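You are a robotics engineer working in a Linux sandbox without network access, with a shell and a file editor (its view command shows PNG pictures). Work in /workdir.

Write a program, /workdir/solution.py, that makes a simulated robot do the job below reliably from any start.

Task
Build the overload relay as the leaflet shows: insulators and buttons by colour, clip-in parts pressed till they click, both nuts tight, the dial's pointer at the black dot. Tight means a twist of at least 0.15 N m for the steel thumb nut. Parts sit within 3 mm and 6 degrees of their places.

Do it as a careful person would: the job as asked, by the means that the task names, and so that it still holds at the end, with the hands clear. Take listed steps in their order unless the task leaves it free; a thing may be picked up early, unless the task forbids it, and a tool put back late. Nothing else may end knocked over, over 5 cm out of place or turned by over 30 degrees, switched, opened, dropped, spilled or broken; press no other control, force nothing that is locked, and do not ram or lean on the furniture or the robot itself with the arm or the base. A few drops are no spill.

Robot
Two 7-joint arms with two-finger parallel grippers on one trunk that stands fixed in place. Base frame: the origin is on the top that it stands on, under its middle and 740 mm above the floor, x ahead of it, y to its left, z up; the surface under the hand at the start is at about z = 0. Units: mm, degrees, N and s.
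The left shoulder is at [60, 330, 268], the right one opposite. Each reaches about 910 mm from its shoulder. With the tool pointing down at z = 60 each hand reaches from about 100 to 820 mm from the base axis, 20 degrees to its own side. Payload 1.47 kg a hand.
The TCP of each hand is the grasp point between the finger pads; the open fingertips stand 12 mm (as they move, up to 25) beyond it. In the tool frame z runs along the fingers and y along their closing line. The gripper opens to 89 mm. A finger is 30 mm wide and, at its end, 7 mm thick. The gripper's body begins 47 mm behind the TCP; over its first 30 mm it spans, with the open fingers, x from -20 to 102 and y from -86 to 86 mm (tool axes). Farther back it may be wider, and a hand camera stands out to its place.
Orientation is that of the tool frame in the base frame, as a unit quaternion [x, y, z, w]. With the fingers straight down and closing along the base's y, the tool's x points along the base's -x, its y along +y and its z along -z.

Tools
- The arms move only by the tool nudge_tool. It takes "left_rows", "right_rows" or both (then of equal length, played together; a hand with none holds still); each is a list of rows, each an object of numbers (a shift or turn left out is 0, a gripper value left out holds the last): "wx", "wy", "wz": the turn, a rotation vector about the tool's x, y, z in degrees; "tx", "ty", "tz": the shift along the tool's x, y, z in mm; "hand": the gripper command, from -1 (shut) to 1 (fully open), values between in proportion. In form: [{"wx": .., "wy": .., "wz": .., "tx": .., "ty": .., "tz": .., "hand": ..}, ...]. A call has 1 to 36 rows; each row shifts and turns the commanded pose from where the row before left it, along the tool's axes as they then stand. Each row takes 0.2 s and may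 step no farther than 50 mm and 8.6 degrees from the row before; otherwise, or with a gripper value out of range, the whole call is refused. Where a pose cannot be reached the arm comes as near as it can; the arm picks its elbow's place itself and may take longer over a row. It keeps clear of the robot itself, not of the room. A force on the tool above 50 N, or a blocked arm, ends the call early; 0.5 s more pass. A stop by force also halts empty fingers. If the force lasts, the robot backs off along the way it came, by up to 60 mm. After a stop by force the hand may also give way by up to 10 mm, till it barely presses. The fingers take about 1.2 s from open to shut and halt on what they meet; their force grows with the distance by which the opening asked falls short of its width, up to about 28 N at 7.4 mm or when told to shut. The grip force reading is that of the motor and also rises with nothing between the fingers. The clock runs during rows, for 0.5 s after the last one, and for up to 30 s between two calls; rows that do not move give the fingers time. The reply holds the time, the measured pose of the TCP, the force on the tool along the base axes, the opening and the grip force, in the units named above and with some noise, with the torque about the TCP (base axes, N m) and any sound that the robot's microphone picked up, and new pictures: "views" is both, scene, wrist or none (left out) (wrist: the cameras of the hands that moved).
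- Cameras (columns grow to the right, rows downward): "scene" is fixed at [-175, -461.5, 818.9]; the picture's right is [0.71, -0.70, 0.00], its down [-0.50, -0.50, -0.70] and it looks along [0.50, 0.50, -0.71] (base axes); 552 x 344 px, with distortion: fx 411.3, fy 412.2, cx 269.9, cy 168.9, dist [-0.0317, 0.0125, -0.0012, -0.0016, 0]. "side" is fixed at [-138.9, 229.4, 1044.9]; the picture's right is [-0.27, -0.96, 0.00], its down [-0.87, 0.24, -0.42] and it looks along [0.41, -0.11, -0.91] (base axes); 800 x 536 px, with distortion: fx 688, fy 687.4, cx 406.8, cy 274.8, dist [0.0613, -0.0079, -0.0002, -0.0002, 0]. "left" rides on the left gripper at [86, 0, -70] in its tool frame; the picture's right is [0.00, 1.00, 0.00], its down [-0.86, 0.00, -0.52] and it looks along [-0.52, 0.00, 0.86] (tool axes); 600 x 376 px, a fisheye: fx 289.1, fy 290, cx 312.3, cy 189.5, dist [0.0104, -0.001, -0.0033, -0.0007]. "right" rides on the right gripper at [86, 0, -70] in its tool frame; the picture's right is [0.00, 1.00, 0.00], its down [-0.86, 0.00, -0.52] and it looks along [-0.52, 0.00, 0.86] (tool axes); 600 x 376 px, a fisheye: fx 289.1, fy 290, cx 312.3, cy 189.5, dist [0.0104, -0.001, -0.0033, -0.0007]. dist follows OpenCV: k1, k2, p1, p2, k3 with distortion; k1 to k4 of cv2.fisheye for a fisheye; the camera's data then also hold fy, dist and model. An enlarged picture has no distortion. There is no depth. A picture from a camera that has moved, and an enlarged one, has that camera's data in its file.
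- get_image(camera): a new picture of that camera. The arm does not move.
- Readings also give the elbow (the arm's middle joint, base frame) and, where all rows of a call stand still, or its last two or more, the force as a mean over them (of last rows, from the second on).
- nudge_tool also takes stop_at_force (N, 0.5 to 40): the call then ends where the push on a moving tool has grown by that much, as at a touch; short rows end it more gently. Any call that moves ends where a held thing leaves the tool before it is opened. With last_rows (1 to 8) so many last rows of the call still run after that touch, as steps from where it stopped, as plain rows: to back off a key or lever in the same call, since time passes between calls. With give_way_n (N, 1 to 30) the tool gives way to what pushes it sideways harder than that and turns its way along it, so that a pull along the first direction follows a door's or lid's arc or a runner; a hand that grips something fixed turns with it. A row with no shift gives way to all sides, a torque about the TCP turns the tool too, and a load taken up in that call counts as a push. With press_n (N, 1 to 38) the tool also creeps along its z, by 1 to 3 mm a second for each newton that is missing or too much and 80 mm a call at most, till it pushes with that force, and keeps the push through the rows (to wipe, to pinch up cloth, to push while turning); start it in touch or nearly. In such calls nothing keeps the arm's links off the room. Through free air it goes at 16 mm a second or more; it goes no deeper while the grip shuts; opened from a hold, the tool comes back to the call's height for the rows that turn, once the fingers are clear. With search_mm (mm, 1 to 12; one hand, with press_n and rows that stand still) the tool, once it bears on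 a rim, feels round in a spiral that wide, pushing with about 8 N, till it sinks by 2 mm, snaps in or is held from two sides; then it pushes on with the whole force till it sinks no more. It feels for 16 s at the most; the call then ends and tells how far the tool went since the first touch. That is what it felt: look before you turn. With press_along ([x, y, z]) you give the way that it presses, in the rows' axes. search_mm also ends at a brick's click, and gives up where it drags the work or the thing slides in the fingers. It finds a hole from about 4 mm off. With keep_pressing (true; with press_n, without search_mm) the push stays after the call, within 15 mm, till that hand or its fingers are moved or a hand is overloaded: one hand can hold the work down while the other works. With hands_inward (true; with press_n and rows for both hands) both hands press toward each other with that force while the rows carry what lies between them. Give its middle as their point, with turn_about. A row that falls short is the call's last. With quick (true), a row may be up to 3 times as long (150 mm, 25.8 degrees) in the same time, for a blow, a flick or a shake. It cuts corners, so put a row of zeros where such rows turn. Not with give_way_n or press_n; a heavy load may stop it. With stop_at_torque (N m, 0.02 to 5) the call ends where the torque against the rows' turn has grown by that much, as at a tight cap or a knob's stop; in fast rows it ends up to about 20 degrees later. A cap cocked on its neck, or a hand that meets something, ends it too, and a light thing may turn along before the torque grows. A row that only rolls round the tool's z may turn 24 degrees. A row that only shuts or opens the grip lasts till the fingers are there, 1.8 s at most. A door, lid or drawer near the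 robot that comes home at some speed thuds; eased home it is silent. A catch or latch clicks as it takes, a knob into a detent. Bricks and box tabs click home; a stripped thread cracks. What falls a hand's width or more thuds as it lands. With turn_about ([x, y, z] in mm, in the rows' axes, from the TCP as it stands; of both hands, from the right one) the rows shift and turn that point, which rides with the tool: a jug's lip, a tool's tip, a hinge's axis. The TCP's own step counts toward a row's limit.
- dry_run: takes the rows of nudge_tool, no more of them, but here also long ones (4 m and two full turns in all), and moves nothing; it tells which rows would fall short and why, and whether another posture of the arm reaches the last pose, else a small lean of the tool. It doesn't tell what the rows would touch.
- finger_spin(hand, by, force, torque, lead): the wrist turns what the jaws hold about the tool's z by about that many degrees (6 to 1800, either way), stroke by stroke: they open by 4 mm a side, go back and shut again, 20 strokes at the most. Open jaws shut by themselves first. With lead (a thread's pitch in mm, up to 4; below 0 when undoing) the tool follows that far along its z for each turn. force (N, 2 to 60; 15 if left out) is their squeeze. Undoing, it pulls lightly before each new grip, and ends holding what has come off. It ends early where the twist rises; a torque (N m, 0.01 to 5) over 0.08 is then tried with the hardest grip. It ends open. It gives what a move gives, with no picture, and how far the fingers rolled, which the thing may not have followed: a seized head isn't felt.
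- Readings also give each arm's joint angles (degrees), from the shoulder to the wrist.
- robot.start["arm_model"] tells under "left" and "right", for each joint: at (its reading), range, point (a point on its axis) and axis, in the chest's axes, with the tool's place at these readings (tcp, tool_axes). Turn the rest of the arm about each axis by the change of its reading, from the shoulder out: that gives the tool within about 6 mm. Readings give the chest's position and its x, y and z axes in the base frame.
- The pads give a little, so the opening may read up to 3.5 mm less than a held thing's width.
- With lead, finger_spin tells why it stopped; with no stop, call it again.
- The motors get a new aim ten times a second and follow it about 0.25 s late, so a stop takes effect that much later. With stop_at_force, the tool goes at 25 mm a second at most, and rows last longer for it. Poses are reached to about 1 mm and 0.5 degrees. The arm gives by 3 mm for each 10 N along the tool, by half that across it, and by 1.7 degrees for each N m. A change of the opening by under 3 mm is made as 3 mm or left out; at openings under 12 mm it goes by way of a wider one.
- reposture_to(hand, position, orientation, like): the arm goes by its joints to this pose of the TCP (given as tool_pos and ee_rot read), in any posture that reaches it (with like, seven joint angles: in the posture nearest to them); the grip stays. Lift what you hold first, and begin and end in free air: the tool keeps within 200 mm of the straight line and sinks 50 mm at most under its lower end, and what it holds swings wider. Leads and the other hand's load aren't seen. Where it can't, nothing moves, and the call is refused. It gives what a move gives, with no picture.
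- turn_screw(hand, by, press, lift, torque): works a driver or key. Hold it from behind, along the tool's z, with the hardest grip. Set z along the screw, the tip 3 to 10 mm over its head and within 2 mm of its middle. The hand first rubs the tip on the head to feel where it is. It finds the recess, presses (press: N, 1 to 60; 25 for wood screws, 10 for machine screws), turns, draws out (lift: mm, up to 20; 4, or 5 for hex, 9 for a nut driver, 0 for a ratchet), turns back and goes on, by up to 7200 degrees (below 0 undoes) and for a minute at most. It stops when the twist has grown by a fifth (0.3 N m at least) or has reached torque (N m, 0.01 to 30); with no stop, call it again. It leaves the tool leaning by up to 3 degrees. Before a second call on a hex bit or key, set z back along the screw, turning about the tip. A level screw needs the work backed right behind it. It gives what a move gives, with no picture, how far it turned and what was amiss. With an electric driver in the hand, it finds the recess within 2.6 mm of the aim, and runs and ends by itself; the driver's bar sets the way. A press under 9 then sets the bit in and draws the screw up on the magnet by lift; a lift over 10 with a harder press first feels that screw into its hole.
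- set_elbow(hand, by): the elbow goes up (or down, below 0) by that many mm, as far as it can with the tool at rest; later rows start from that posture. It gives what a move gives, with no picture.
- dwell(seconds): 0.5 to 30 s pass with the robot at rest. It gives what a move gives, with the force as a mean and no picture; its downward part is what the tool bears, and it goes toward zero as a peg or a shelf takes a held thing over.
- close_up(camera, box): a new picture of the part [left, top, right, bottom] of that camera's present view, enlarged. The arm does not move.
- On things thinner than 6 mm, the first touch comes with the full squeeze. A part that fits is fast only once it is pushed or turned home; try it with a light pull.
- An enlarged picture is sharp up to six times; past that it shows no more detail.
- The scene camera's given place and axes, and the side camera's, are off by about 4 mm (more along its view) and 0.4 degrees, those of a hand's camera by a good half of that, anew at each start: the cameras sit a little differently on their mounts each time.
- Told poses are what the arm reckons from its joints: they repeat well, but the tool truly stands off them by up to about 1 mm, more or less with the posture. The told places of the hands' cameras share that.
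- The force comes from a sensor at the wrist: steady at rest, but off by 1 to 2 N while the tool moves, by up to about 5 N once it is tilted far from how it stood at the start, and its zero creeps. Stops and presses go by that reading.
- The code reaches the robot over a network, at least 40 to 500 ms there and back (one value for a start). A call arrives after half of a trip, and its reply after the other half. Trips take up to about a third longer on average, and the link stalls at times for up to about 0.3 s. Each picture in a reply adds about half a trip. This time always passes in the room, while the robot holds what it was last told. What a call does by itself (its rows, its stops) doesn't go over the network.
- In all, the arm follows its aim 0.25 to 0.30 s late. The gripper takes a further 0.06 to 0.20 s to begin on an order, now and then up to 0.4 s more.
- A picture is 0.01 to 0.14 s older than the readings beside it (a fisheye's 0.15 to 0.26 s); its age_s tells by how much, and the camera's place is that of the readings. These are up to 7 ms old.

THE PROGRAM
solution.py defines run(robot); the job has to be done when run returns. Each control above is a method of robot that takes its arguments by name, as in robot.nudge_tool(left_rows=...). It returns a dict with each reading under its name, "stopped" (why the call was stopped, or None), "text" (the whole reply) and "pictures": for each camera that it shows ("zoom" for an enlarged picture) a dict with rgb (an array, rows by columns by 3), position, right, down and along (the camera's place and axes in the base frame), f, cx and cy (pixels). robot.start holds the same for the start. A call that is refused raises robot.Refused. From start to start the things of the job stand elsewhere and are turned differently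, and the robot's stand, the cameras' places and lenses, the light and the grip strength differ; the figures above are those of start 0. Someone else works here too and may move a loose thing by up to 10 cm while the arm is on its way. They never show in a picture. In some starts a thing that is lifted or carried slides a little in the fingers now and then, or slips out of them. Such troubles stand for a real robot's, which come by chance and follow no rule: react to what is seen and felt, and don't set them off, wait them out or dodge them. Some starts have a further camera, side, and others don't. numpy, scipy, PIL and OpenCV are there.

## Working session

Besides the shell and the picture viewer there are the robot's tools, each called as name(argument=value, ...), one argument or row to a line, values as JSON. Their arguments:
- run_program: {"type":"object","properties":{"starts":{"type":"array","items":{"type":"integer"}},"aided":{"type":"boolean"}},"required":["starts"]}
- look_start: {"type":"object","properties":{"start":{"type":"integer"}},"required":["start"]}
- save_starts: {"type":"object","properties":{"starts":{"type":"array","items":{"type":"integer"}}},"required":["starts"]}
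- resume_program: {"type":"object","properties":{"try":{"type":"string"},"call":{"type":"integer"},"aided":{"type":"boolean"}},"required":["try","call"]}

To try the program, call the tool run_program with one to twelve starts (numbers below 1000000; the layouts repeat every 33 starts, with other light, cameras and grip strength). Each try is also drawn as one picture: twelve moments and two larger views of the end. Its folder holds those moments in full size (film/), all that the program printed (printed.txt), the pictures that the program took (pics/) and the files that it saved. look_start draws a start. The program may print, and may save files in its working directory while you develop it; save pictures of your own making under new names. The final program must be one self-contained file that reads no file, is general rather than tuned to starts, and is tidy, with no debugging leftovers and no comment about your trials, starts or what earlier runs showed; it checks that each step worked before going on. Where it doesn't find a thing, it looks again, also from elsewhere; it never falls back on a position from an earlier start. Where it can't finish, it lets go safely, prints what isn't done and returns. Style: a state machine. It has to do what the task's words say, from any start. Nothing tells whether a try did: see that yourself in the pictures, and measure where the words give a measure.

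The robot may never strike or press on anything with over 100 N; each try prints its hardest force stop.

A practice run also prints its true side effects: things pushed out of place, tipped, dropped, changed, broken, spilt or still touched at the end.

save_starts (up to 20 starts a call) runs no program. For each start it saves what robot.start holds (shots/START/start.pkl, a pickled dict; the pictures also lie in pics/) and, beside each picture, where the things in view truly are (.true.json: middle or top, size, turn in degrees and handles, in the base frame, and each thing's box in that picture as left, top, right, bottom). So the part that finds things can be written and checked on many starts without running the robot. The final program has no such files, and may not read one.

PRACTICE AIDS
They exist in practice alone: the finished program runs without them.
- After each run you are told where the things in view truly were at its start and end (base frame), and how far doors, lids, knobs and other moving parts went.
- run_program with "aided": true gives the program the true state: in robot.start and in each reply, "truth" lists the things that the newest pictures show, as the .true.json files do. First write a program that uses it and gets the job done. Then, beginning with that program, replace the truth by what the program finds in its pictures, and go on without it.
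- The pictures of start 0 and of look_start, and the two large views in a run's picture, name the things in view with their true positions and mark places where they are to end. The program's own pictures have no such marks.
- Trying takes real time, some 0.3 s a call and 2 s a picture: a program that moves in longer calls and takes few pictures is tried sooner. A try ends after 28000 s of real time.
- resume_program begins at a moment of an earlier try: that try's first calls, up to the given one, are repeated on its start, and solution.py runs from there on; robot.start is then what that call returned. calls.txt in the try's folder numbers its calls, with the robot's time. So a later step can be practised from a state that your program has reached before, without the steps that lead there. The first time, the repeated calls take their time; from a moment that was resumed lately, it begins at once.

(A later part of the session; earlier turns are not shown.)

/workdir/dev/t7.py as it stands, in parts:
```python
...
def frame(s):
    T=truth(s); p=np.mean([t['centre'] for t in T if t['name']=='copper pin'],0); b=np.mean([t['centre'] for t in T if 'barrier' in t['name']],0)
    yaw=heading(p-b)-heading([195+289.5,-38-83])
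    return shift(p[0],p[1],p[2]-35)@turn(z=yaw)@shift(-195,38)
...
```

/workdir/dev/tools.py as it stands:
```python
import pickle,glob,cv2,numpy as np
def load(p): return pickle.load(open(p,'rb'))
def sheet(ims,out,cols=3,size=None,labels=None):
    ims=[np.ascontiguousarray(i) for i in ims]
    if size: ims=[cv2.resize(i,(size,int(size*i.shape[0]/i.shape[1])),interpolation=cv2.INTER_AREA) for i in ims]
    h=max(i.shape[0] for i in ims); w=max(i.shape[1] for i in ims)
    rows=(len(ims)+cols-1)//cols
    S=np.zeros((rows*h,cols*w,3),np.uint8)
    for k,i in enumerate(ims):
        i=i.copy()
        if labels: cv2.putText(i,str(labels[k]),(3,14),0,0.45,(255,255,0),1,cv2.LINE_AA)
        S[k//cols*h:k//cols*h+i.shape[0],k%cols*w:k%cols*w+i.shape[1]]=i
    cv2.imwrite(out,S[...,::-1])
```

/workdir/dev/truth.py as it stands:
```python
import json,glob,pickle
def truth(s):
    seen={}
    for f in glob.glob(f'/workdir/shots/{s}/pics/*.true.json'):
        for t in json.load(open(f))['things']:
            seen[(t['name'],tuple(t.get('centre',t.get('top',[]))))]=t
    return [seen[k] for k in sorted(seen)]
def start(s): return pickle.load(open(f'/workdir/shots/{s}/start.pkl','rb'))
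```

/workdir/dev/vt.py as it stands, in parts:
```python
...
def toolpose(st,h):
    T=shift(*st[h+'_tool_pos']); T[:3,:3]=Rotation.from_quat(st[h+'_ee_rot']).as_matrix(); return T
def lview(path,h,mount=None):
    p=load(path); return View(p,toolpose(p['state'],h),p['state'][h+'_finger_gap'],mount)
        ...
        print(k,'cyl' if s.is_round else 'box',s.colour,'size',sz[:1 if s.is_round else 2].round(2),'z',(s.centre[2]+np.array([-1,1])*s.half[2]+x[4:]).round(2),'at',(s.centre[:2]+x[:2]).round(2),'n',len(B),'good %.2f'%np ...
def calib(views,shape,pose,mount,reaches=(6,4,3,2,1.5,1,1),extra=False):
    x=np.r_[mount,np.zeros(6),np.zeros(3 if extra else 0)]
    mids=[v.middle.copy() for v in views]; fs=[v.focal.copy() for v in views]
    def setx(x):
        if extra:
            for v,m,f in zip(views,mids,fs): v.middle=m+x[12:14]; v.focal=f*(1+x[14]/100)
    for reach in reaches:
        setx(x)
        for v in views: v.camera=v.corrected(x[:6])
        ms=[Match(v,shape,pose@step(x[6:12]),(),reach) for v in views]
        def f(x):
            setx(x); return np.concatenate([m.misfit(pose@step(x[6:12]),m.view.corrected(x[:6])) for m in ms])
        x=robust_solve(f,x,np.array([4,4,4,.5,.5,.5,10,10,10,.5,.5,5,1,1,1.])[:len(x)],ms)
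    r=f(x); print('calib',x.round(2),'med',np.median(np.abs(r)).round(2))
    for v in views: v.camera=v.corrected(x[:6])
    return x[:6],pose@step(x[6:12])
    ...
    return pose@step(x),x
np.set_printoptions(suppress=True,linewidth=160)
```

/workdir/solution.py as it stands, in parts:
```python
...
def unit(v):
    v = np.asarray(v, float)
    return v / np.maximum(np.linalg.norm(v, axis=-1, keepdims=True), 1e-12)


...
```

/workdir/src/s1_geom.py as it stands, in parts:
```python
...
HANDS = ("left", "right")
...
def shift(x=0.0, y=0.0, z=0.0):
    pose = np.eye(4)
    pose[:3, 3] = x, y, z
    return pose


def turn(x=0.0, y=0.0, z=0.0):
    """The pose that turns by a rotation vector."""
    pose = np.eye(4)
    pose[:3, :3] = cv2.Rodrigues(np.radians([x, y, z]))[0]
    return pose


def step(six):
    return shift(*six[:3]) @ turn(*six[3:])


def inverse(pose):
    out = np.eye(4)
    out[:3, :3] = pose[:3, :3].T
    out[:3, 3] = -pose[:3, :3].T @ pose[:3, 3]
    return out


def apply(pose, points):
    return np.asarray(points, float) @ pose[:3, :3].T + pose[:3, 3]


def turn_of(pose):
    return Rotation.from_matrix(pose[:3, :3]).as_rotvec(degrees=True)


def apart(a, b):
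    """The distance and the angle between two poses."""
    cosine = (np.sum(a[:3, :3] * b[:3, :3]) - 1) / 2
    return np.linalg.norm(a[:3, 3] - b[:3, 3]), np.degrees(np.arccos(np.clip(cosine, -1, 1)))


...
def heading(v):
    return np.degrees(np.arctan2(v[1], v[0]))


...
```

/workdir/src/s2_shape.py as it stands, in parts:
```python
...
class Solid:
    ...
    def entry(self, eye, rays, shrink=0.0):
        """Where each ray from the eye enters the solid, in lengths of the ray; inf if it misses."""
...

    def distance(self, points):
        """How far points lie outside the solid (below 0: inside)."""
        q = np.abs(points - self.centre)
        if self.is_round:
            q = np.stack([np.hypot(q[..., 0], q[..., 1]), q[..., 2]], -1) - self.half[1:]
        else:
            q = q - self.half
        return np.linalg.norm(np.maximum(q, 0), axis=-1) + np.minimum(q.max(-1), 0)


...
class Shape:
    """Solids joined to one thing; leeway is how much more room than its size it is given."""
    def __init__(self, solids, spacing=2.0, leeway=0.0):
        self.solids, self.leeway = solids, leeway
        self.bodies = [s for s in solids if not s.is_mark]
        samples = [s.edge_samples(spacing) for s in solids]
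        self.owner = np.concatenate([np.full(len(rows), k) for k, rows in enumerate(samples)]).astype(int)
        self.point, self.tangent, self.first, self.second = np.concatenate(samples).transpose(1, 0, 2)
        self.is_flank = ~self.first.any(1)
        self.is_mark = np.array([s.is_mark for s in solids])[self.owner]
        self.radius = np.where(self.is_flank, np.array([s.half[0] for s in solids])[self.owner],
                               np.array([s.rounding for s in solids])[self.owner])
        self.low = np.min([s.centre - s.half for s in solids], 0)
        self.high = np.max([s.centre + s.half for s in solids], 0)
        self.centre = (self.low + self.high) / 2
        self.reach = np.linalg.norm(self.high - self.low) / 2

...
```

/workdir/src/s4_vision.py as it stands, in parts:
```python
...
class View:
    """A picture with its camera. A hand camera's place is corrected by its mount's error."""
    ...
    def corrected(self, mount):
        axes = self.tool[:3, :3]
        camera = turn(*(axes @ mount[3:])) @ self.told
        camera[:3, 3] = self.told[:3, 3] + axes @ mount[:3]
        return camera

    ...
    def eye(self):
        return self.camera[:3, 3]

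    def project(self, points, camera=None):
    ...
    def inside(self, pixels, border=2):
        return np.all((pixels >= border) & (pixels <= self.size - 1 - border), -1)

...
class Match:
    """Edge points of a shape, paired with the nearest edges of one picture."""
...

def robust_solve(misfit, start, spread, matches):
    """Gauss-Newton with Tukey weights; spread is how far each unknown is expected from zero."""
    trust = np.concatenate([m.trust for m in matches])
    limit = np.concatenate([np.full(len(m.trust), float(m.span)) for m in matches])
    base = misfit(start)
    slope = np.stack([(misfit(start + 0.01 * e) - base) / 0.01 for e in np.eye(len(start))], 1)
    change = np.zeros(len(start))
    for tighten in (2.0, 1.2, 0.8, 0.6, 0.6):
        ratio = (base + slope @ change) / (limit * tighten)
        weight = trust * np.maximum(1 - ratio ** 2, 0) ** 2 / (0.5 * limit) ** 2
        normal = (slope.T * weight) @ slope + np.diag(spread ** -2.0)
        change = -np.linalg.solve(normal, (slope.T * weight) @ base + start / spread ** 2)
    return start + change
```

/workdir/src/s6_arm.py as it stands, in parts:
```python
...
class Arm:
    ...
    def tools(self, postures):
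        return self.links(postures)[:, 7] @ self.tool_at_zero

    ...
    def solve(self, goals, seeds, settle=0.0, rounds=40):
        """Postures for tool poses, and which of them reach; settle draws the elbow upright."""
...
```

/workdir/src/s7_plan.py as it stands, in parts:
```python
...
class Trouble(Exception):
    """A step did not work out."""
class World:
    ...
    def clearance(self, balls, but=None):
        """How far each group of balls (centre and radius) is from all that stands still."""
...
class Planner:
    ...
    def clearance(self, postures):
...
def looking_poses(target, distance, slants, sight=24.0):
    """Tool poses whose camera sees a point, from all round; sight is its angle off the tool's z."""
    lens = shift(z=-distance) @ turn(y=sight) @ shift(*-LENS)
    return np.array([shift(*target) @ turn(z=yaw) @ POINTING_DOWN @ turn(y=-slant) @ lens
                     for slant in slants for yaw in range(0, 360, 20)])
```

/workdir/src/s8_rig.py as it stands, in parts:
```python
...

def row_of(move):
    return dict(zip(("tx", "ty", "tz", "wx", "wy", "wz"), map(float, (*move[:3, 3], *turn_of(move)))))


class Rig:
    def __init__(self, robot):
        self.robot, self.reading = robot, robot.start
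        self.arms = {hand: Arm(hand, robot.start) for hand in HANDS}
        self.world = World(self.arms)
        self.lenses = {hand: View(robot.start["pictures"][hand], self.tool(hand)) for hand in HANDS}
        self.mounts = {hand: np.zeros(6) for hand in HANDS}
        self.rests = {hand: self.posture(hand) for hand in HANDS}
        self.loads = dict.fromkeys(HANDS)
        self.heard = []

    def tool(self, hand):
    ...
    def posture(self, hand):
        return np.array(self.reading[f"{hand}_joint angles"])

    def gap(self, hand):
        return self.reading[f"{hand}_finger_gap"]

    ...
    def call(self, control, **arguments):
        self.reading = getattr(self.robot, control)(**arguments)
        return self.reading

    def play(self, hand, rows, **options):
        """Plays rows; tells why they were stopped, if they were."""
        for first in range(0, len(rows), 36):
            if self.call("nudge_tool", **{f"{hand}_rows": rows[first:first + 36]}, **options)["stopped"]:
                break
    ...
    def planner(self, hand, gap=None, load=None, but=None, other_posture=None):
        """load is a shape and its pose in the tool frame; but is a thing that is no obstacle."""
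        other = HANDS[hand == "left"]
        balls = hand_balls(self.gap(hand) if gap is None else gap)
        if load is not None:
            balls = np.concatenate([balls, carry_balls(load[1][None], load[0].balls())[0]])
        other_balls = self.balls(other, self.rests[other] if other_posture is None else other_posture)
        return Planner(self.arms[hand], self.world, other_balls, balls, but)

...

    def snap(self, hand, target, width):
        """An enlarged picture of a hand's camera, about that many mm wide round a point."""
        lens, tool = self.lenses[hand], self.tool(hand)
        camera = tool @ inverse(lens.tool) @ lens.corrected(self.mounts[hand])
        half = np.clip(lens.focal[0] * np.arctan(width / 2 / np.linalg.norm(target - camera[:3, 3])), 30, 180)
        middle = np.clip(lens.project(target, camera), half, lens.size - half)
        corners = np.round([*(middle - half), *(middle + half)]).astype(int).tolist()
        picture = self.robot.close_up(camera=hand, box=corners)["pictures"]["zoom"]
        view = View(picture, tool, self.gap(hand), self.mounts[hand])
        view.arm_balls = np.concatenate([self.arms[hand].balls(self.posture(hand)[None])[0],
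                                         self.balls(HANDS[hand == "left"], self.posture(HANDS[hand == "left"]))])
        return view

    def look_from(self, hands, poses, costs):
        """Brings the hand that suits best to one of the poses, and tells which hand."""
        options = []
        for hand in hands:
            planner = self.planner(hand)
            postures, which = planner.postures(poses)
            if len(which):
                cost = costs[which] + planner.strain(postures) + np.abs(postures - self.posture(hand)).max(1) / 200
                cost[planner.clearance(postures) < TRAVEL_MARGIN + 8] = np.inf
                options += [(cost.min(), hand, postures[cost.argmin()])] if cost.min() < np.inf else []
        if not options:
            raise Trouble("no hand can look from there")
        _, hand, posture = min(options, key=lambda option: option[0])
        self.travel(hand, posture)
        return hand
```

View /tmp/a.png

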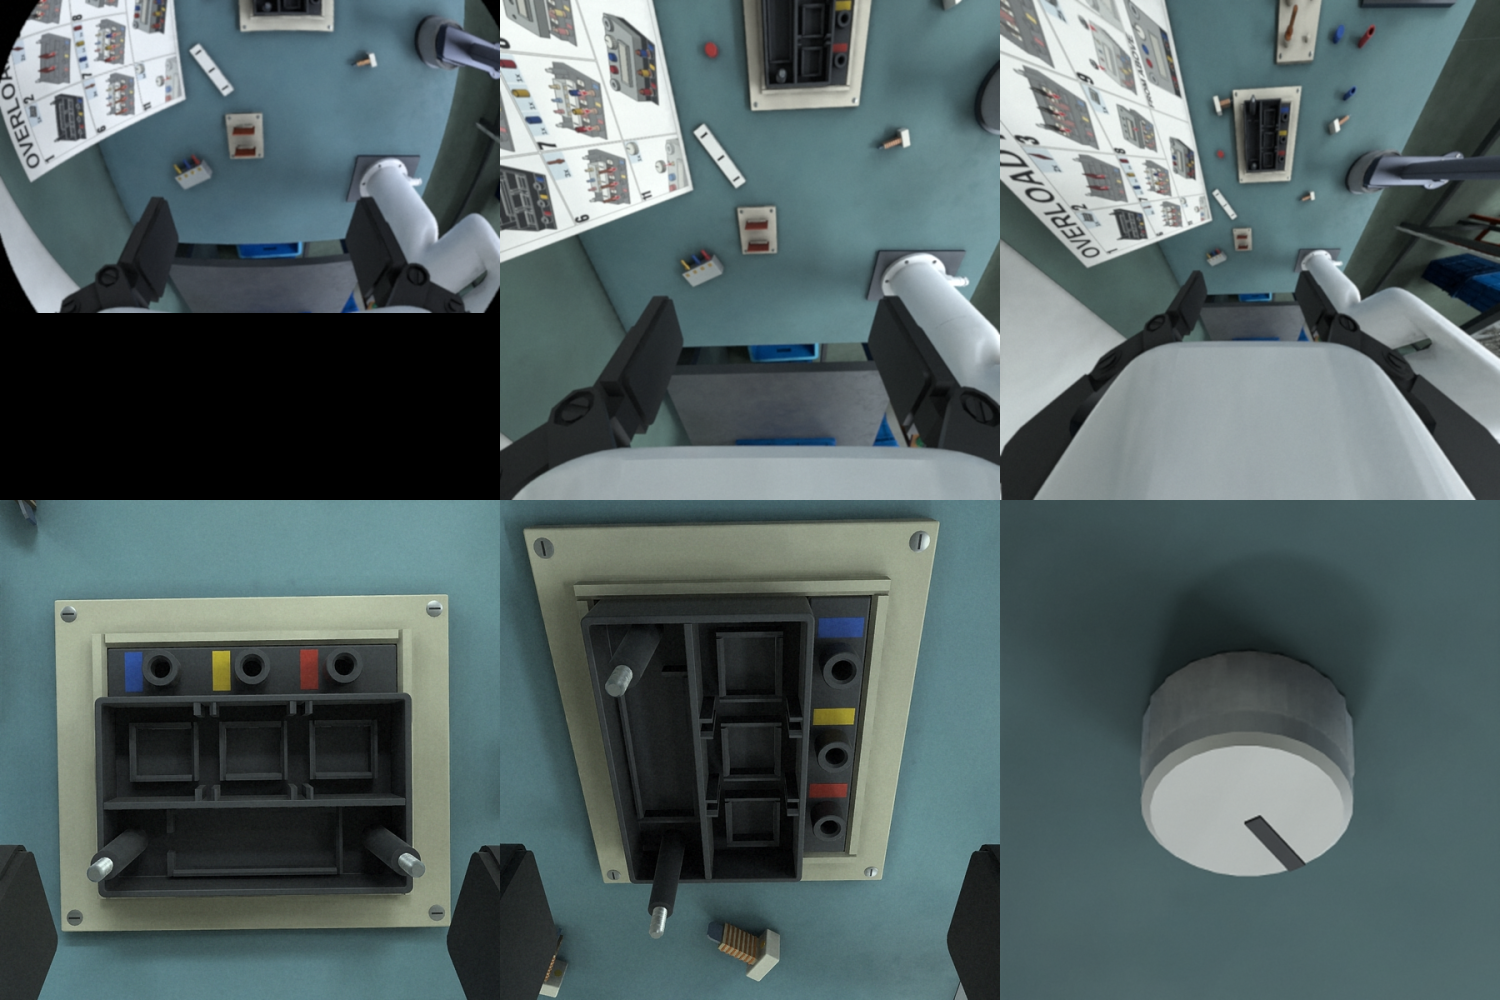

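```bash
cd /workdir/dev && python -c "
from t7 import *
for s in range(33):
    S=start(s); F=frame(s)
    print(s,F[:3,3].round(),round(heading(F[:,0])),S['left_tool_pos'],S['right_tool_pos'],turn_of(toolpose(S,'left')).round(),turn_of(toolpose(S,'right')).round(),S['pictures']['left']['rgb'].shape, S['pictures']['left']['f'],S['pictures']['scene']['position'].round())
print(S['arm_model']['left']['range'])
"; cat ../runs/006_start1/calls.txt | head -30; tail -20 ../runs/006_start1/printed.txt | cut -c1-300
```

```text
0 [289. 129.   0.] -89 [416.5, 202.1, 298.7] [458.8, -210.0, 278.7] [  0. 180.   0.] [   0. -180.   -0.] (376, 600, 3) 289.1 [-175. -462.  819.]
1 [307. -73.  -7.] -88 [462.7, -11.0, 345.3] [460.9, -476.1, 299.7] [  0. 180.   0.] [  -0. -180.   -0.] (376, 600, 3) 289.1 [318. 775. 672.]
2 [339. -95. -10.] -87 [498.2, -26.0, 262.0] [382.1, -514.4, 301.6] [  0. 180.   0.] [  0. 180.   0.] (376, 600, 3) 289.1 [-200.  148.  923.]
3 [ 239. -162.   -5.] -86 [462.6, -11.2, 263.0] [68.0, -730.3, 303.0] [  0. 180.   0.] [  0. 180.   0.] (376, 600, 3) 289.1 [  564. -1022.   642.]
4 [232.   4.  -5.] -96 [463.3, -6.0, 244.2] [356.6, -408.5, 348.6] [  0. 180.   0.] [  -0. -180.    0.] (376, 600, 3) 289.1 [596. 502. 821.]
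5 [309.  34.  -3.] -83 [385.3, 70.5, 282.9] [450.7, -376.6, 282.3] [  0. 180.   0.] [  0. 180.   0.] (376, 600, 3) 289.1 [118. 696. 647.]
6 [304. -67.  -7.] -85 [519.1, -31.1, 273.8] [392.1, -507.2, 323.5] [  0. 180.   0.] [  0. 180.   0.] (376, 600, 3) 289.1 [374. 632. 635.]
7 [328.  12.  -4.] -91 [386.9, 58.8, 270.9] [348.9, -304.6, 343.0] [   0. -180.    0.] [  0. 180.   0.] (376, 600, 3) 289.1 [ 495. -611.  843.]
8 [ 295. -215.   -1.] -84 [488.3, -67.0, 227.6] [67.9, -730.6, 252.8] [  0. 180.   0.] [  0. 180.  -0.] (376, 600, 3) 289.1 [ 530. -868.  834.]
9 [327.  59.  -9.] -86 [441.7, 138.1, 276.6] [523.2, -310.1, 251.9] [  0. 180.   0.] [  0. 180.   0.] (376, 600, 3) 289.1 [-117. -522.  749.]
10 [297. 164.  -4.] -85 [447.6, 303.5, 270.1] [374.3, -114.8, 298.5] [  0. 180.   0.] [  0. 180.   0.] (376, 600, 3) 289.1 [ 468. -576.  744.]
11 [248. -23.  -1.] -92 [514.7, 6.3, 287.7] [440.5, -488.8, 294.3] [  0. 180.   0.] [  -0. -180.   -0.] (376, 600, 3) 289.1 [520. 596. 886.]
12 [318. 117.  -1.] -95 [357.2, 160.0, 325.2] [364.1, -144.1, 329.6] [  -0. -180.    0.] [  0. 180.   0.] (376, 600, 3) 289.1 [-218. -367.  854.]
13 [308. 121.  -8.] -85 [415.4, 204.1, 279.1] [380.5, -94.8, 307.3] [   0. -180.   -0.] [  0. 180.   0.] (376, 600, 3) 289.1 [ 251. -565.  722.]
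14 [324. 166.  -4.] -96 [403.9, 226.1, 317.9] [384.0, -75.5, 326.4] [ -0. 180.  -0.] [  0. 180.   0.] (376, 600, 3) 289.1 [-224. -285.  810.]
15 [248.  -3.  -5.] -83 [460.9, 39.7, 267.9] [410.3, -322.0, 334.1] [   0. -180.   -0.] [  0. 180.  -0.] (376, 600, 3) 289.1 [ -36.   24. 1182.]
16 [ 315. -105.   -4.] -95 [463.0, -7.8, 268.8] [372.4, -521.2, 349.4] [  0. 180.   0.] [   0. -180.   -0.] (376, 600, 3) 289.1 [506. 569. 606.]
17 [326. -25.  -7.] -83 [457.1, -68.1, 241.8] [417.8, -465.1, 299.4] [  -0. -180.   -0.] [  0. 180.   0.] (376, 600, 3) 289.1 [ 402.   -7. 1132.]
18 [297. -58.  -4.] -83 [386.4, -63.3, 345.9] [409.4, -493.0, 318.7] [  0. 180.   0.] [ -0. 180.   0.] (376, 600, 3) 289.1 [499. 569. 669.]
19 [319.  -2.  -8.] -89 [382.2, 85.2, 332.6] [358.0, -292.3, 339.6] [  0. 180.   0.] [  -0. -180.   -0.] (376, 600, 3) 289.1 [ -77. -479.  840.]
20 [299. -45.  -8.] -84 [461.9, 29.2, 272.5] [250.9, -681.7, 283.7] [  0. 180.   0.] [  0. 180.   0.] (376, 600, 3) 289.1 [ 591. -743.  894.]
21 [305.  75. -10.] -94 [419.0, 195.7, 247.7] [471.5, -251.3, 247.2] [  0. 180.   0.] [  0. 180.   0.] (376, 600, 3) 289.1 [304. 835. 806.]
22 [320.  39.  -9.] -88 [453.2, 92.5, 258.4] [357.8, -293.1, 350.3] [  0. 180.   0.] [  0. 180.   0.] (376, 600, 3) 289.1 [ -75. -457.  933.]
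23 [ 269. -134.   -3.] -49 [492.6, -35.9, 308.0] [432.4, -472.7, 255.5] [  0. 180.   0.] [  0. 180.   0.] (376, 600, 3) 289.1 [ 832. -348.  920.]
24 [314. -79.  -4.] -94 [388.9, -46.4, 315.8] [436.3, -485.7, 295.2] [  0. 180.   0.] [  0. 180.  -0.] (376, 600, 3) 289.1 [ 350. -856.  678.]
25 [317.  -6.  -3.] -96 [451.2, 105.2, 258.6] [412.0, -265.8, 301.8] [  0. 180.   0.] [  0. 180.   0.] (376, 600, 3) 289.1 [ -69. -527.  981.]
26 [315.  -7.  -1.] -90 [385.6, 70.3, 290.9] [447.2, -310.1, 260.2] [  0. 180.   0.] [  0. 180.  -0.] (376, 600, 3) 289.1 [-144. -390.  868.]
27 [302.  39.  -6.] -84 [507.6, 66.2, 276.0] [363.5, -285.9, 326.6] [  0. 180.   0.] [  -0. -180.    0.] (376, 600, 3) 289.1 [ 691. -630.  696.]
28 [287. -52.  -4.] -97 [462.1, -29.9, 298.9] [392.1, -348.8, 298.6] [  0. 180.   0.] [  0. 180.   0.] (376, 600, 3) 289.1 [523. 492. 876.]
29 [300.  41.  -3.] -84 [452.6, 98.3, 266.1] [458.5, -361.3, 282.3] [  0. 180.   0.] [  -0. -180.    0.] (376, 600, 3) 289.1 [-119. -464.  890.]
30 [291. -11.  -2.] -92 [387.2, -53.8, 318.4] [391.5, -525.6, 357.4] [  0. 180.   0.] [  0. 180.   0.] (376, 600, 3) 289.1 [357. 597. 911.]
31 [302.  37.  -9.] -86 [376.9, 104.8, 326.5] [481.7, -330.1, 269.1] [  0. 180.  -0.] [  0. 180.   0.] (376, 600, 3) 289.1 [282. 738. 669.]
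32 [262. -19.  -9.] -89 [383.5, 76.5, 304.9] [378.9, -266.0, 309.5] [  0. 180.   0.] [  0. 180.   0.] (376, 600, 3) 289.1 [ 293. -844.  742.]
[[-175.0, 175.0], [-116.0, 118.0], [-175.0, 175.0], [-3.0, 181.0], [-175.0, 175.0], [-95.0, 178.0], [-175.0, 175.0]]
1 2.6 s reposture_to
2 5.2 s reposture_to
3 5.3 s get_image
4 5.4 s close_up
5 5.5 s close_up
6 7.8 s reposture_to
7 8.8 s dwell
8 8.9 s close_up
9 11.6 s reposture_to
10 12.7 s dwell
11 12.7 s close_up
12 14.5 s reposture_to
13 15.6 s dwell
14 15.6 s close_up
15 18.4 s reposture_to
16 19.4 s dwell
17 19.5 s close_up
18 21.2 s reposture_to
19 22.2 s dwell
20 22.3 s close_up
21 26.9 s reposture_to
22 27.9 s dwell
23 28.0 s close_up
24 30.0 s reposture_to
25 31.0 s dwell
26 31.2 s close_up
27 32.4 s reposture_to
28 33.4 s dwell
29 33.5 s close_up
30 34.9 s reposture_to
right dq 44.0 dt 1.8 err [ 0.4 -0.6  0.5] 0.47 qerr [ 0. -0. -1.  0.  0.  0.  0.] fk [-0.2 -0.2 -0.4] None ['stops so far: 7, the hardest at 85 N']
right dq 122.0 dt 3.3 err [-0.   0.   0.5] 0.29 qerr [ 2.  0. -2. -0. -1.  0.  0.] fk [-0.6 -0.1 -0.3] None ['stops so far: 7, the hardest at 85 N']
right dq 109.0 dt 3.3 err [ 0.1 -0.2  0.2] 0.31 qerr [ 4. -0. -5.  0. -1. -0.  0.] fk [-0.5  0.1 -0.2] None ['stops so far: 7, the hardest at 85 N']
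right dq 52.0 dt 1.9 err [-0.3  0.1  0.1] 0.33 qerr [ 3. -0. -4.  0. -1. -0.  1.] fk [-0.1  0.1  0.1] None ['stops so far: 7, the hardest at 85 N']
right dq 121.0 dt 3.2 err [ 0.1  0.  -0.1] 0.04 qerr [ 1.  0. -1. -0. -1.  0.  1.] fk [ 0.1 -0.1  0. ] None ['stops so far: 7, the hardest at 85 N']
right dq 89.0 dt 2.7 err [-0.2 -0.1  0.4] 0.26 qerr [-0.  0.  0. -0.  0.  0. -0.] fk [-0.5  0.4 -0.3] None ['stops so far: 7, the hardest at 85 N']
right dq 165.0 dt 3.2 err [-0.3  0.3 -0.2] 0.14 qerr [ 106. -138. -115.   18.   58.   73.  -95.] fk [-0.  -0.4  0.1] None ['stops so far: 7, the hardest at 85 N']
1 88.7 0.0 98.2
left dq 148.0 dt 3.7 err [-0.1 -0.3 -0. ] 0.12 qerr [-4.  0.  3.  0.  1. -1. -1.] fk [ 0.5 -0.  -0.2] None ['stops so far: 7, the hardest at 85 N']
0 44.8 0.1 104.9
-0.5 21.7 0.1 106.3
-0.8 9.7 0.1 107.8
-1 0.0 22.7 109.2
right dq 125.0 dt 3.5 err [0.2 0.3 0.6] 0.23 qerr [-1. -0.  1. -0. -0. -0.  0.] fk [ 0.1 -0.1 -0.1] None ['stops so far: 7, the hardest at 85 N']
1 88.7 0.0 114.7
left dq 3.0 dt 0.8 err [-0. -0. -0.] 0.12 qerr [-3.  0.  3.  0.  1. -1. -1.] fk [ 0.4 -0.3 -0.2] None ['stops so far: 7, the hardest at 85 N']
0 44.8 0.1 118.4
-0.5 22.0 0.0 119.9
-0.8 9.7 0.1 121.1
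-1 0.0 22.7 122.2
```

```bash
cd /workdir/dev && python -c "
from t7 import *
S=start(0)
for h in HANDS:
    A=Arm(h,S); print(A.axes.round(2).tolist())
    for q in [(0,-25,0,115,0,90,0),(40,-25,0,115,0,90,0),(0,-40,0,130,0,90,0),(0,-30,0,125,0,85,0),(0,-10,0,110,0,80,0),(0,-10,0,110,0,80,30)]:
        T=A.tools(np.array([q],float))[0]; print(h,q,T[:3,3].round(),T[:3,0].round(2),T[:3,2].round(2))
P=looking_poses((0,0,0),300,(0,30))
for T in P[[0,18]]: print(T.round(2),apply(T,LENS))
"
```

```text
[[0.0, 0.0, -1.0], [-0.0, 1.0, 0.0], [-0.0, 0.0, -1.0], [-0.0, 1.0, -0.0], [0.0, -0.0, -1.0], [-0.0, 1.0, -0.0], [0.0, -0.0, -1.0]]
left (0, -25, 0, 115, 0, 90, 0) [402. 330. 387.] [1. 0. 0.] [ 0.  0. -1.]
left (40, -25, 0, 115, 0, 90, 0) [322. 110. 387.] [ 0.77 -0.64  0.  ] [ 0. -0. -1.]
left (0, -40, 0, 130, 0, 90, 0) [330. 330. 357.] [1. 0. 0.] [ 0.  0. -1.]
left (0, -30, 0, 125, 0, 85, 0) [383. 330. 349.] [1. 0. 0.] [ 0.  0. -1.]
left (0, -10, 0, 110, 0, 80, 0) [488. 330. 336.] [1. 0. 0.] [ 0.  0. -1.]
left (0, -10, 0, 110, 0, 80, 30) [488. 330. 336.] [0.87 0.5  0.  ] [ 0.  0. -1.]
[[0.0, 0.0, 1.0], [-0.0, 1.0, 0.0], [0.0, 0.0, 1.0], [-0.0, 1.0, 0.0], [0.0, -0.0, 1.0], [-0.0, 1.0, 0.0], [0.0, -0.0, 1.0]]
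right (0, -25, 0, 115, 0, 90, 0) [ 402. -330.  387.] [ 1.  0. -0.] [-0.  0. -1.]
right (40, -25, 0, 115, 0, 90, 0) [ 322. -110.  387.] [ 0.77  0.64 -0.  ] [-0. -0. -1.]
right (0, -40, 0, 130, 0, 90, 0) [ 331. -330.  357.] [ 1.  0. -0.] [-0.  0. -1.]
right (0, -30, 0, 125, 0, 85, 0) [ 383. -330.  349.] [ 1.  0. -0.] [-0.  0. -1.]
right (0, -10, 0, 110, 0, 80, 0) [ 488. -330.  336.] [ 1.  0. -0.] [-0. -0. -1.]
right (0, -10, 0, 110, 0, 80, 30) [ 488. -330.  336.] [ 0.87 -0.5  -0.  ] [-0. -0. -1.]
[[ -0.91   0.    -0.41  50.09]
 [  0.     1.     0.     0.  ]
 [  0.41   0.    -0.91 201.07]
 [  0.     0.     0.     1.  ]] [ -0.   0. 300.]
[[ -0.99   0.     0.1  -57.15]
 [  0.     1.     0.     0.  ]
 [ -0.1    0.    -0.99 199.18]
 [  0.     0.     0.     1.  ]] [-150.            0.          259.80762114]
```

```bash
cd /workdir && python - <<'EOF'
import re
p='src/s2_shape.py'; s=open(p).read()
s=s.replace('''    def distance(self, points):
        return np.min([s.distance(points) for s in self.bodies], 0)
''','''    def first_hit(self, eye, points):
        """The number of the solid that an eye sees toward each point; -1 where it sees none."""
        rays = points - eye
        depths = np.array([s.entry(eye, rays, 0.15 * s.rounding) for s in self.solids])
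        return np.where(np.isfinite(depths.min(0)), depths.argmin(0), -1)

    def distance(self, points):
        return np.min([s.distance(points) for s in self.bodies], 0)
''')
s=s.replace('''        self.centre = (self.low + self.high) / 2
''','''        self.corners = np.array(list(itertools.product(*zip(self.low, self.high))))
        self.centre = (self.low + self.high) / 2
''')
open(p,'w').write(s)
EOF
cat > src/s5_find.py <<'EOF'
# ---------------------------------------------------------------------------------------
# Finding the fixture and the leaflet, and calibrating the hand cameras
# ---------------------------------------------------------------------------------------

PALETTE = {"table": (75, 115, 130), "cream": (200, 195, 170), "black": (40, 40, 42), "grey": (135, 135, 135),
           "red": (160, 45, 40), "yellow": (175, 160, 40), "blue": (45, 85, 165)}


class Ortho:
    """What a picture shows of a level square, as if seen from straight above."""

    def __init__(self, view, middle, half, cell):
        self.view, self.cell = view, cell
        count = 2 * int(half / cell) + 1
        self.origin = np.asarray(middle, float) - (count // 2 * cell, count // 2 * cell, 0)
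        self.points = self.grid((0, 0), (count, count))
        pixels = view.project(self.points).astype(np.float32)
        blur = max(0.4 * cell * view.focal[0] / np.linalg.norm(middle - view.eye), 0.6)
        self.rgb = cv2.remap(cv2.GaussianBlur(view.rgb.astype(np.float32), (0, 0), blur), pixels, None, cv2.INTER_LINEAR)
        self.seen = view.inside(pixels, 1)

    def grid(self, low, high):
        rows, columns = np.mgrid[low[0]:high[0], low[1]:high[1]]
        return self.origin + self.cell * np.stack([rows, columns, 0 * rows], -1)

    def drawing(self, shape, pose, border=0):
        """Which solid of a shape each cell round it shows, and the first of these cells."""
        rays = apply(pose, shape.corners) - self.view.eye
        shadow = self.view.eye + rays * (self.origin[2] - self.view.eye[2]) / rays[:, 2:]
        cells = (shadow - self.origin)[:, :2] / self.cell
        low, high = np.floor(cells.min(0)).astype(int) - border, np.ceil(cells.max(0)).astype(int) + border + 1
        back = inverse(pose)
        hit = shape.first_hit(apply(back, self.view.eye), apply(back, self.grid(low, high).reshape(-1, 3)))
        return hit.reshape(high - low), low

    def best_place(self, scores, low, pose):
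        """The highest score of a drawing slid over the square, and the pose that goes with it."""
        cell = np.unravel_index(scores.argmax(), scores.shape)
        return scores[cell], shift(*(cell - low) * self.cell) @ pose


def spot_fixture(view, guess, half, cell, turns):
    """Where round a guess the picture is most like the fixture, and how like it (0 to 1)."""
    ortho = Ortho(view, guess[:3, 3], half, cell)
    ortho.rgb[~ortho.seen] = np.median(ortho.rgb[ortho.seen], 0) if ortho.seen.any() else 0
    colours = np.array([PALETTE[s.colour] for s in FIXTURE.solids] + [PALETTE["table"]], np.float32)
    found = []
    for angle in turns:
        pose = guess @ turn(z=angle)
        hit, low = ortho.drawing(FIXTURE, pose, int(12 / cell))
        scores = cv2.matchTemplate(ortho.rgb, cv2.GaussianBlur(colours[hit], (0, 0), 0.7), cv2.TM_CCOEFF_NORMED)
        found.append(ortho.best_place(scores, low, pose))
    return max(found, key=lambda item: item[0])


def fit_pose(views, shape, pose, spread, reaches, blockers=()):
    """The pose at which a shape's edges lie on those of the pictures, and the share that do."""
    pivot = shift(*shape.centre)

    def moved(change):
        return pose @ pivot @ step(spread @ change) @ inverse(pivot)

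    change = np.zeros(spread.shape[1])
    for reach in reaches:
        matches = [Match(view, shape, moved(change), blockers, reach) for view in views]
        change = robust_solve(lambda x: np.concatenate([m.misfit(moved(x)) for m in matches]), change, matches)
    return moved(change), agreement(views, shape, moved(change), blockers)


def agreement(views, shape, pose, blockers=()):
    """The share of a shape's visible edge points at which the pictures do have an edge."""
    matches = [Match(view, shape, pose, blockers, 0.8) for view in views]
    hits = np.concatenate([m.trust * (np.abs(m.offsets) < max(0.3 * m.scale, 0.8)) for m in matches])
    return hits.sum() / max(len(hits), 12)


def level_spread(pose, sideways, upward, tilt, swivel):
    """How far a pose may be off, for a thing whose height and tilt are better known than the rest."""
    return np.kron(np.eye(2), pose[:3, :3].T) @ np.diag([sideways, sideways, upward, tilt, tilt, swivel])


def locate_fixture(view, guess):
    """The fixture's pose in an enlarged picture of it, and the share of its edges that are there."""
    _, pose = spot_fixture(view, guess, 260, 3.0, np.arange(-12, 13, 3))
    pose, _ = fit_pose([view], FIXTURE, pose, level_spread(pose, 8, 8, 0.05, 3), (6, 5, 4, 3))
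    return fit_pose([view], FIXTURE, pose, level_spread(pose, 8, 8, 0.5, 3), (3, 2, 1.2, 0.8))


def calibrate(views, poses):
    """A camera mount's error and the fixture's true pose, from where each picture puts it."""
    spread = np.array([4, 4, 4, 0.5, 0.5, 0.5, 10, 10, 10, 0.05, 0.05, 5])
    level = shift(*poses[0][:3, 3]) @ turn(z=heading(poses[0][:, 0]))

    def misfit(change):
        mount, move = np.split(spread * change, 2)
        return np.concatenate([m.misfit(level @ step(move), m.view.corrected(mount)) for m in matches])

    matches = [Match(view, FIXTURE, pose, (), 0.8) for view, pose in zip(views, poses)]
    change = np.zeros(12)
    for slack in (30, 4, 1.5, 1):
        change = robust_solve(misfit, change, matches, slack)
    mount, move = np.split(spread * change, 2)
    return mount, level @ step(move)


def find_leaflet(views, bench):
    """The pose of the leaflet's foot: where a sheet's rim is pale and what lies round it is not."""
    along = np.linspace(0.05, 0.95, 10)
    rim = np.array([(420 * s - 210, y, 0) for s in along for y in (0, 300)]
                   + [(x, 300 * s, 0) for s in along for x in (-210, 210)])
    outward = np.array([-Y, Y] * 10 + [-X, X] * 10)
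    probes = apply(LEAFLET_LEAN, np.array([rim - 9 * outward, rim + 9 * outward]))
    feet = np.array([bench @ shift(u, v) @ turn(z=yaw) for u in range(-180, 181, 12)
                     for v in range(110, 271, 10) for yaw in np.arange(-17.5, 18, 2.5)])
    points = np.einsum("nij,abj->nabi", feet[:, :3, :3], probes) + feet[:, None, None, :3, 3]
    score = np.zeros(len(feet))
    for view in views:
        pale = np.log(cv2.GaussianBlur(view.rgb.min(2), (0, 0), 1.0) + 8.0)
        pixels = view.project(points)
        columns, rows = np.moveaxis(np.clip(np.round(pixels), 0, view.size - 1).astype(int), -1, 0)
        contrast = pale[rows[:, 0], columns[:, 0]] - pale[rows[:, 1], columns[:, 1]]
        score += (np.clip(contrast / 0.4, -1, 1) * view.inside(pixels).all(1)).mean(1)
    return feet[score.argmax()], score.max() / len(views)


EOF
python - <<'EOF'
p='/workdir/src/s4_vision.py'; s=open(p).read()
a=s.index('def robust_solve')
s=s[:a]+'''def robust_solve(misfit, start, matches, slack=1.0):
    """Gauss-Newton with Tukey weights, for unknowns that are expected within 1 of zero."""
    trust = np.concatenate([m.trust for m in matches])
    limit = np.concatenate([np.full(len(m.trust), slack * m.span) for m in matches])
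    base = misfit(start)
    slope = np.stack([(misfit(start + 0.01 * e) - base) / 0.01 for e in np.eye(len(start))], 1)
    change = np.zeros(len(start))
    for tighten in (2.0, 1.2, 0.8, 0.6, 0.6):
        ratio = (base + slope @ change) / (limit * tighten)
        weight = trust * np.maximum(1 - ratio ** 2, 0) ** 2 / (0.5 * limit) ** 2
        normal = (slope.T * weight) @ slope + np.eye(len(start))
        change = -np.linalg.solve(normal, (slope.T * weight) @ base + start)
    return start + change


'''
open(p,'w').write(s)
p='/workdir/dev/vt.py'; s=open(p).read()
a=s.index('def calib('); b=s.index('np.set_printoptions')
s=s[:a]+s[b:]
open(p,'w').write(s)
EOF
cd dev && cat > t8.py <<'EOF'
from t7 import *
import time
F=frame(1)
v=lview('../runs/006_start1/wide2.pkl','left')
t=time.time(); sc,P=spot_fixture(v,shift(300,0,-5)@turn(z=-90),480,5.0,np.arange(-60,61,6)); print(sc,apart(P,F),time.time()-t)
for h in HANDS:
    vs=[lview(f'../runs/006_start1/fix_{h}{k}.pkl',h) for k in range(5)]
    t=time.time(); R=[locate_fixture(v,P) for v in vs]; print([(np.round(apart(p,F),1),round(a,2)) for p,a in R],time.time()-t)
    m,B=calibrate(vs,[p for p,a in R]); print(m.round(2),B[:3,3].round(2),turn_of(B).round(2))
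    for v in vs: v.camera=v.corrected(m)
    print([round(agreement([v],FIXTURE,B),2) for v in vs])
t=time.time(); L,sc=find_leaflet([lview('../runs/006_start1/wide2.pkl','left')],B); print(inverse(B)@L,sc,time.time()-t)
EOF
python t8.py
```

```text
0.84247804 (np.float64(4.040088669430363), np.float64(2.146466880163228)) 0.1601090431213379
[(array([2.3, 0.2]), np.float32(0.88)), (array([1.5, 0.2]), np.float32(0.86)), (array([16.3,  0.2]), np.float32(0.39)), (array([1.7, 0.3]), np.float32(0.9)), (array([2.6, 0.3]), np.float32(0.78))] 0.8007616996765137
[-0.8  -0.92  1.42  0.03  0.2   0.04] [308.18 -72.49  -7.3 ] [ -0.03  -0.04 -87.92]
[np.float32(0.88), np.float32(0.83), np.float32(0.59), np.float32(0.89), np.float32(0.77)]
[(array([7.3, 0.2]), np.float32(0.87)), (array([7. , 0.3]), np.float32(0.78)), (array([12.4,  1.2]), np.float32(0.36)), (array([7.4, 0.4]), np.float32(0.87)), (array([7.4, 0.2]), np.float32(0.84))] 0.8099510669708252
[ 0.04 -0.08 -8.3  -0.11 -0.04  0.82] [307.1  -72.87  -5.66] [ -0.08  -0.14 -88.55]
[np.float32(0.79), np.float32(0.7), np.float32(0.49), np.float32(0.82), np.float32(0.82)]
[[  1.  -0.  -0. -12.]
 [ -0.   1.   0. 190.]
 [ -0.   0.   1.   0.]
 [  0.   0.   0.   1.]] 0.575 0.27215027809143066
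```

```bash
cd /workdir && python - <<'EOF'
p='src/s8_rig.py'; s=open(p).read()
a=s.index('    def snap('); b=s.index('    def look_from(')
s=s[:a]+'''    def snap(self, hand, target=None, width=None):
        """An enlarged picture of a hand's camera: about that many mm round a point, or all that it sees."""
        if not self.is_still:
            self.pause()
        lens, tool = self.lenses[hand], self.tool(hand)
        corners = [0, 0, *lens.size]
        if target is not None:
            camera = tool @ inverse(lens.tool) @ lens.corrected(self.mounts[hand])
            half = np.clip(lens.focal[0] * np.arctan(width / 2 / np.linalg.norm(target - camera[:3, 3])), 30, 180)
            middle = np.clip(lens.project(target, camera), half, lens.size - half)
            corners = [*(middle - half), *(middle + half)]
        picture = self.robot.close_up(camera=hand, box=np.round(corners).astype(int).tolist())["pictures"]["zoom"]
        view = View(picture, tool, self.gap(hand), self.mounts[hand])
        view.arm_balls = np.concatenate([self.arms[hand].balls(self.posture(hand)[None])[0],
                                         self.balls(other_hand(hand), self.posture(other_hand(hand)))])
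        return view

'''+s[b:]
s=s.replace('HANDS[hand == "left"]','other_hand(hand)')
s=s.replace('''def row_of(move):''','''def other_hand(hand):
    return HANDS[hand == "left"]


def row_of(move):''')
s=s.replace('''        self.heard = []
''','''        self.is_still = True
''')
s=s.replace('''        self.reading = getattr(self.robot, control)(**arguments)
        return self.reading
''','''        self.reading = getattr(self.robot, control)(**arguments)
        self.is_still = control == "dwell"
        return self.reading

    def pause(self):
        self.call("dwell", seconds=0.5)
''')
open(p,'w').write(s)
EOF
cat > src/s9_scout.py <<'EOF'
# ---------------------------------------------------------------------------------------
# Looking round
# ---------------------------------------------------------------------------------------

HIGH = 385.0
LEAFLET_ROOM = Shape([box(800, 330, 0, 280, at=(0, 275), edges="")])
TILES = [(u, v) for u, v in ((-390, -170), (-390, 130), (-130, 130), (-130, -170),
                             (130, -170), (130, 130), (390, 130), (390, -170))]


class Scout:
    def __init__(self, rig):
        self.rig, self.world = rig, rig.world

    def rise(self):
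        lifts = {hand: max(HIGH - self.rig.tool(hand)[2, 3], 0) for hand in HANDS}
        self.rig.call("nudge_tool", **{f"{hand}_rows": [row_of(shift(*self.rig.tool(hand)[2, :3] * lift / 6))] * 6
                                       for hand, lift in lifts.items()})

    def find_bench(self):
        """Finds the fixture in a wide picture, and measures it in an enlarged one."""
        guess = shift(300, 0, -5) @ turn(z=-90)
        sightings = [(*spot_fixture(self.rig.snap(hand), guess, 480, 5.0, np.arange(-66, 67, 6)), hand) for hand in HANDS]
        for _, pose, hand in sorted(sightings, key=lambda sighting: -sighting[0]):
            pose, share = locate_fixture(self.rig.snap(hand, pose[:3, 3], 340), pose)
            print("bench", hand, _, share, pose[:3, 3].round(1), heading(pose[:, 0]).round(1))
            if share > 0.45:
                self.set_bench(shift(*pose[:3, 3]) @ turn(z=heading(pose[:, 0])))
                return
        raise Trouble("the fixture is not in sight")

    def set_bench(self, bench):
        self.world.bench = bench
        self.world.stands = [(FIXTURE, bench), (PIN_STAND, bench @ PIN_STAND_AT), (BARRIER_STAND, bench @ BARRIER_STAND_AT)]

    def choose_rests(self):
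        for hand in HANDS:
            postures = np.array([(swivel, -40, 0, 125, 0, 95, 0) for swivel in (-60, -75, -90, -45, -110, -130)], float)
            free = self.rig.planner(hand).clearance(postures)
            self.rig.rests[hand] = postures[np.argmax(np.minimum(free, 25))]

    def look_at(self, hands, target, distance, slants, sight=24.0, away=None):
        """Brings a camera to look at a point, as near the first slant as it can; tells which."""
        poses = looking_poses(target, distance, slants, sight)
        costs = np.repeat(np.abs(np.array(slants) - slants[0]) / 15, len(poses) // len(slants))
        if away is not None:
            costs = costs + 2 * (1 - unit(np.cross(poses[:, :3, 1], Z)) @ away)
        return self.rig.look_from(hands, poses, costs)

    def find_leaflet(self):
        bench = self.world.bench
        self.world.leaflet = [(LEAFLET_ROOM, bench)]
        self.choose_rests()
        target = apply(bench, (0, 215, 90))
        hand = self.look_at(HANDS, target, 480, (25, 15, 35), 12.0, bench[:3, 1])
        foot, score = find_leaflet([self.rig.snap(hand)], bench)
        print("leaflet", hand, score, (inverse(bench) @ foot)[:2, 3], heading((inverse(bench) @ foot)[:, 0]))
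        if score < 0.3:
            raise Trouble("the leaflet is not in sight")
        self.world.leaflet = [(LEAFLET, foot @ LEAFLET_LEAN), (LEAFLET_PROP, foot)]
        self.choose_rests()
        return hand

    def calibrate(self, hand):
        bench = self.world.bench
        target = apply(bench, (0, 0, 20))
        views, poses = [], []
        for slant, bearing in ((28, 0), (5, 90), (45, 90), (28, 180)):
            self.look_at([hand], target, 250, (slant, slant + 8, slant - 8), 22.0, (bench @ turn(z=bearing))[:3, 0])
            view = self.rig.snap(hand, target, 250)
            pose, share = locate_fixture(view, bench)
            print("  calib view", share, (inverse(bench) @ pose)[:3, 3].round(1), self.rig.posture(hand).round())
            if share > 0.5:
                views.append(view)
                poses.append(pose)
        if len(views) < 3:
            raise Trouble("the fixture is not plain to see")
        self.rig.mounts[hand], bench = calibrate(views, poses)
        print("calib", hand, self.rig.mounts[hand].round(2), bench[:3, 3].round(2), turn_of(bench).round(2))
        self.set_bench(bench)

    def survey(self):
        for u, v in TILES:
            target = apply(self.world.bench, (u, v, 0))
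            hand = self.look_at(HANDS, target, 420, (0, 10, 20, 30), 20.0)
            self.rig.snap(hand, target, 410)


EOF
cat > dev/harness.py <<'EOF'


# ---- development harness
import pickle as _pickle, time as _time, traceback as _tb, sys as _sys
np.set_printoptions(suppress=True, linewidth=170)
_LOG = {"calls": [], "views": []}
class _Recorder:
    def __init__(self, robot):
        self._robot = robot; self.start = robot.start; self.Refused = robot.Refused
    def __getattr__(self, name):
        def method(**k):
            t = _time.time()
            r = getattr(self._robot, name)(**k)
            _LOG["calls"].append((name, k, {a: b for a, b in r.items() if a != "pictures"}, _time.time() - t))
            if "zoom" in r.get("pictures", {}):
                _LOG["pic"] = {a: b for a, b in r["pictures"]["zoom"].items() if a != "rgb"}
            return r
        return method
_snap = Rig.snap
def _logged_snap(self, hand, *a, **k):
    v = _snap(self, hand, *a, **k)
    _LOG["views"].append(dict(call=len(_LOG["calls"]), pic=_LOG["pic"], hand=hand, tool=v.tool, gap=v.gap, mount=self.mounts[hand].copy(),
                              balls=v.arm_balls, by=_sys._getframe(1).f_code.co_name, bench=self.world.bench,
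                              things=[(t.name, t.pose) for t in self.world.things]))
    _LOG["leaflet"] = [p for _, p in self.world.leaflet]; _LOG["bench"] = self.world.bench; _LOG["mounts"] = self.mounts
    return v
Rig.snap = _logged_snap
_print = print
def print(*a, **k):
    _print("[%d]" % len(_LOG["calls"]), *a, **k)
_run = run
def run(robot):
    t = _time.time(); c = _time.process_time()
    _LOG["start"] = {a: b for a, b in robot.start.items() if a != "pictures"}
    try:
        _run(_Recorder(robot))
    except Exception:
        _print(_tb.format_exc())
    finally:
        _pickle.dump(_LOG, open("log.pkl", "wb"))
        print("real %.0f s, cpu %.0f s, calls %d, pictures %d" % (_time.time() - t, _time.process_time() - c, len(_LOG["calls"]), len(_LOG["views"])))
EOF
cat > dev/e4.py <<'EOF'
def run(robot):
    rig = Rig(robot); scout = Scout(rig)
    scout.rise(); scout.find_bench(); hand = scout.find_leaflet()
    scout.calibrate(hand); scout.calibrate(other_hand(hand))
    scout.survey()
EOF
cat > mk.sh <<'EOF'
#!/bin/sh
# dev build: sh mk.sh [extra files]
cat src/s*.py "$@" dev/harness.py > solution.py && python -m py_compile solution.py
EOF
sh mk.sh dev/e4.py
```

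```text
(no output)
```

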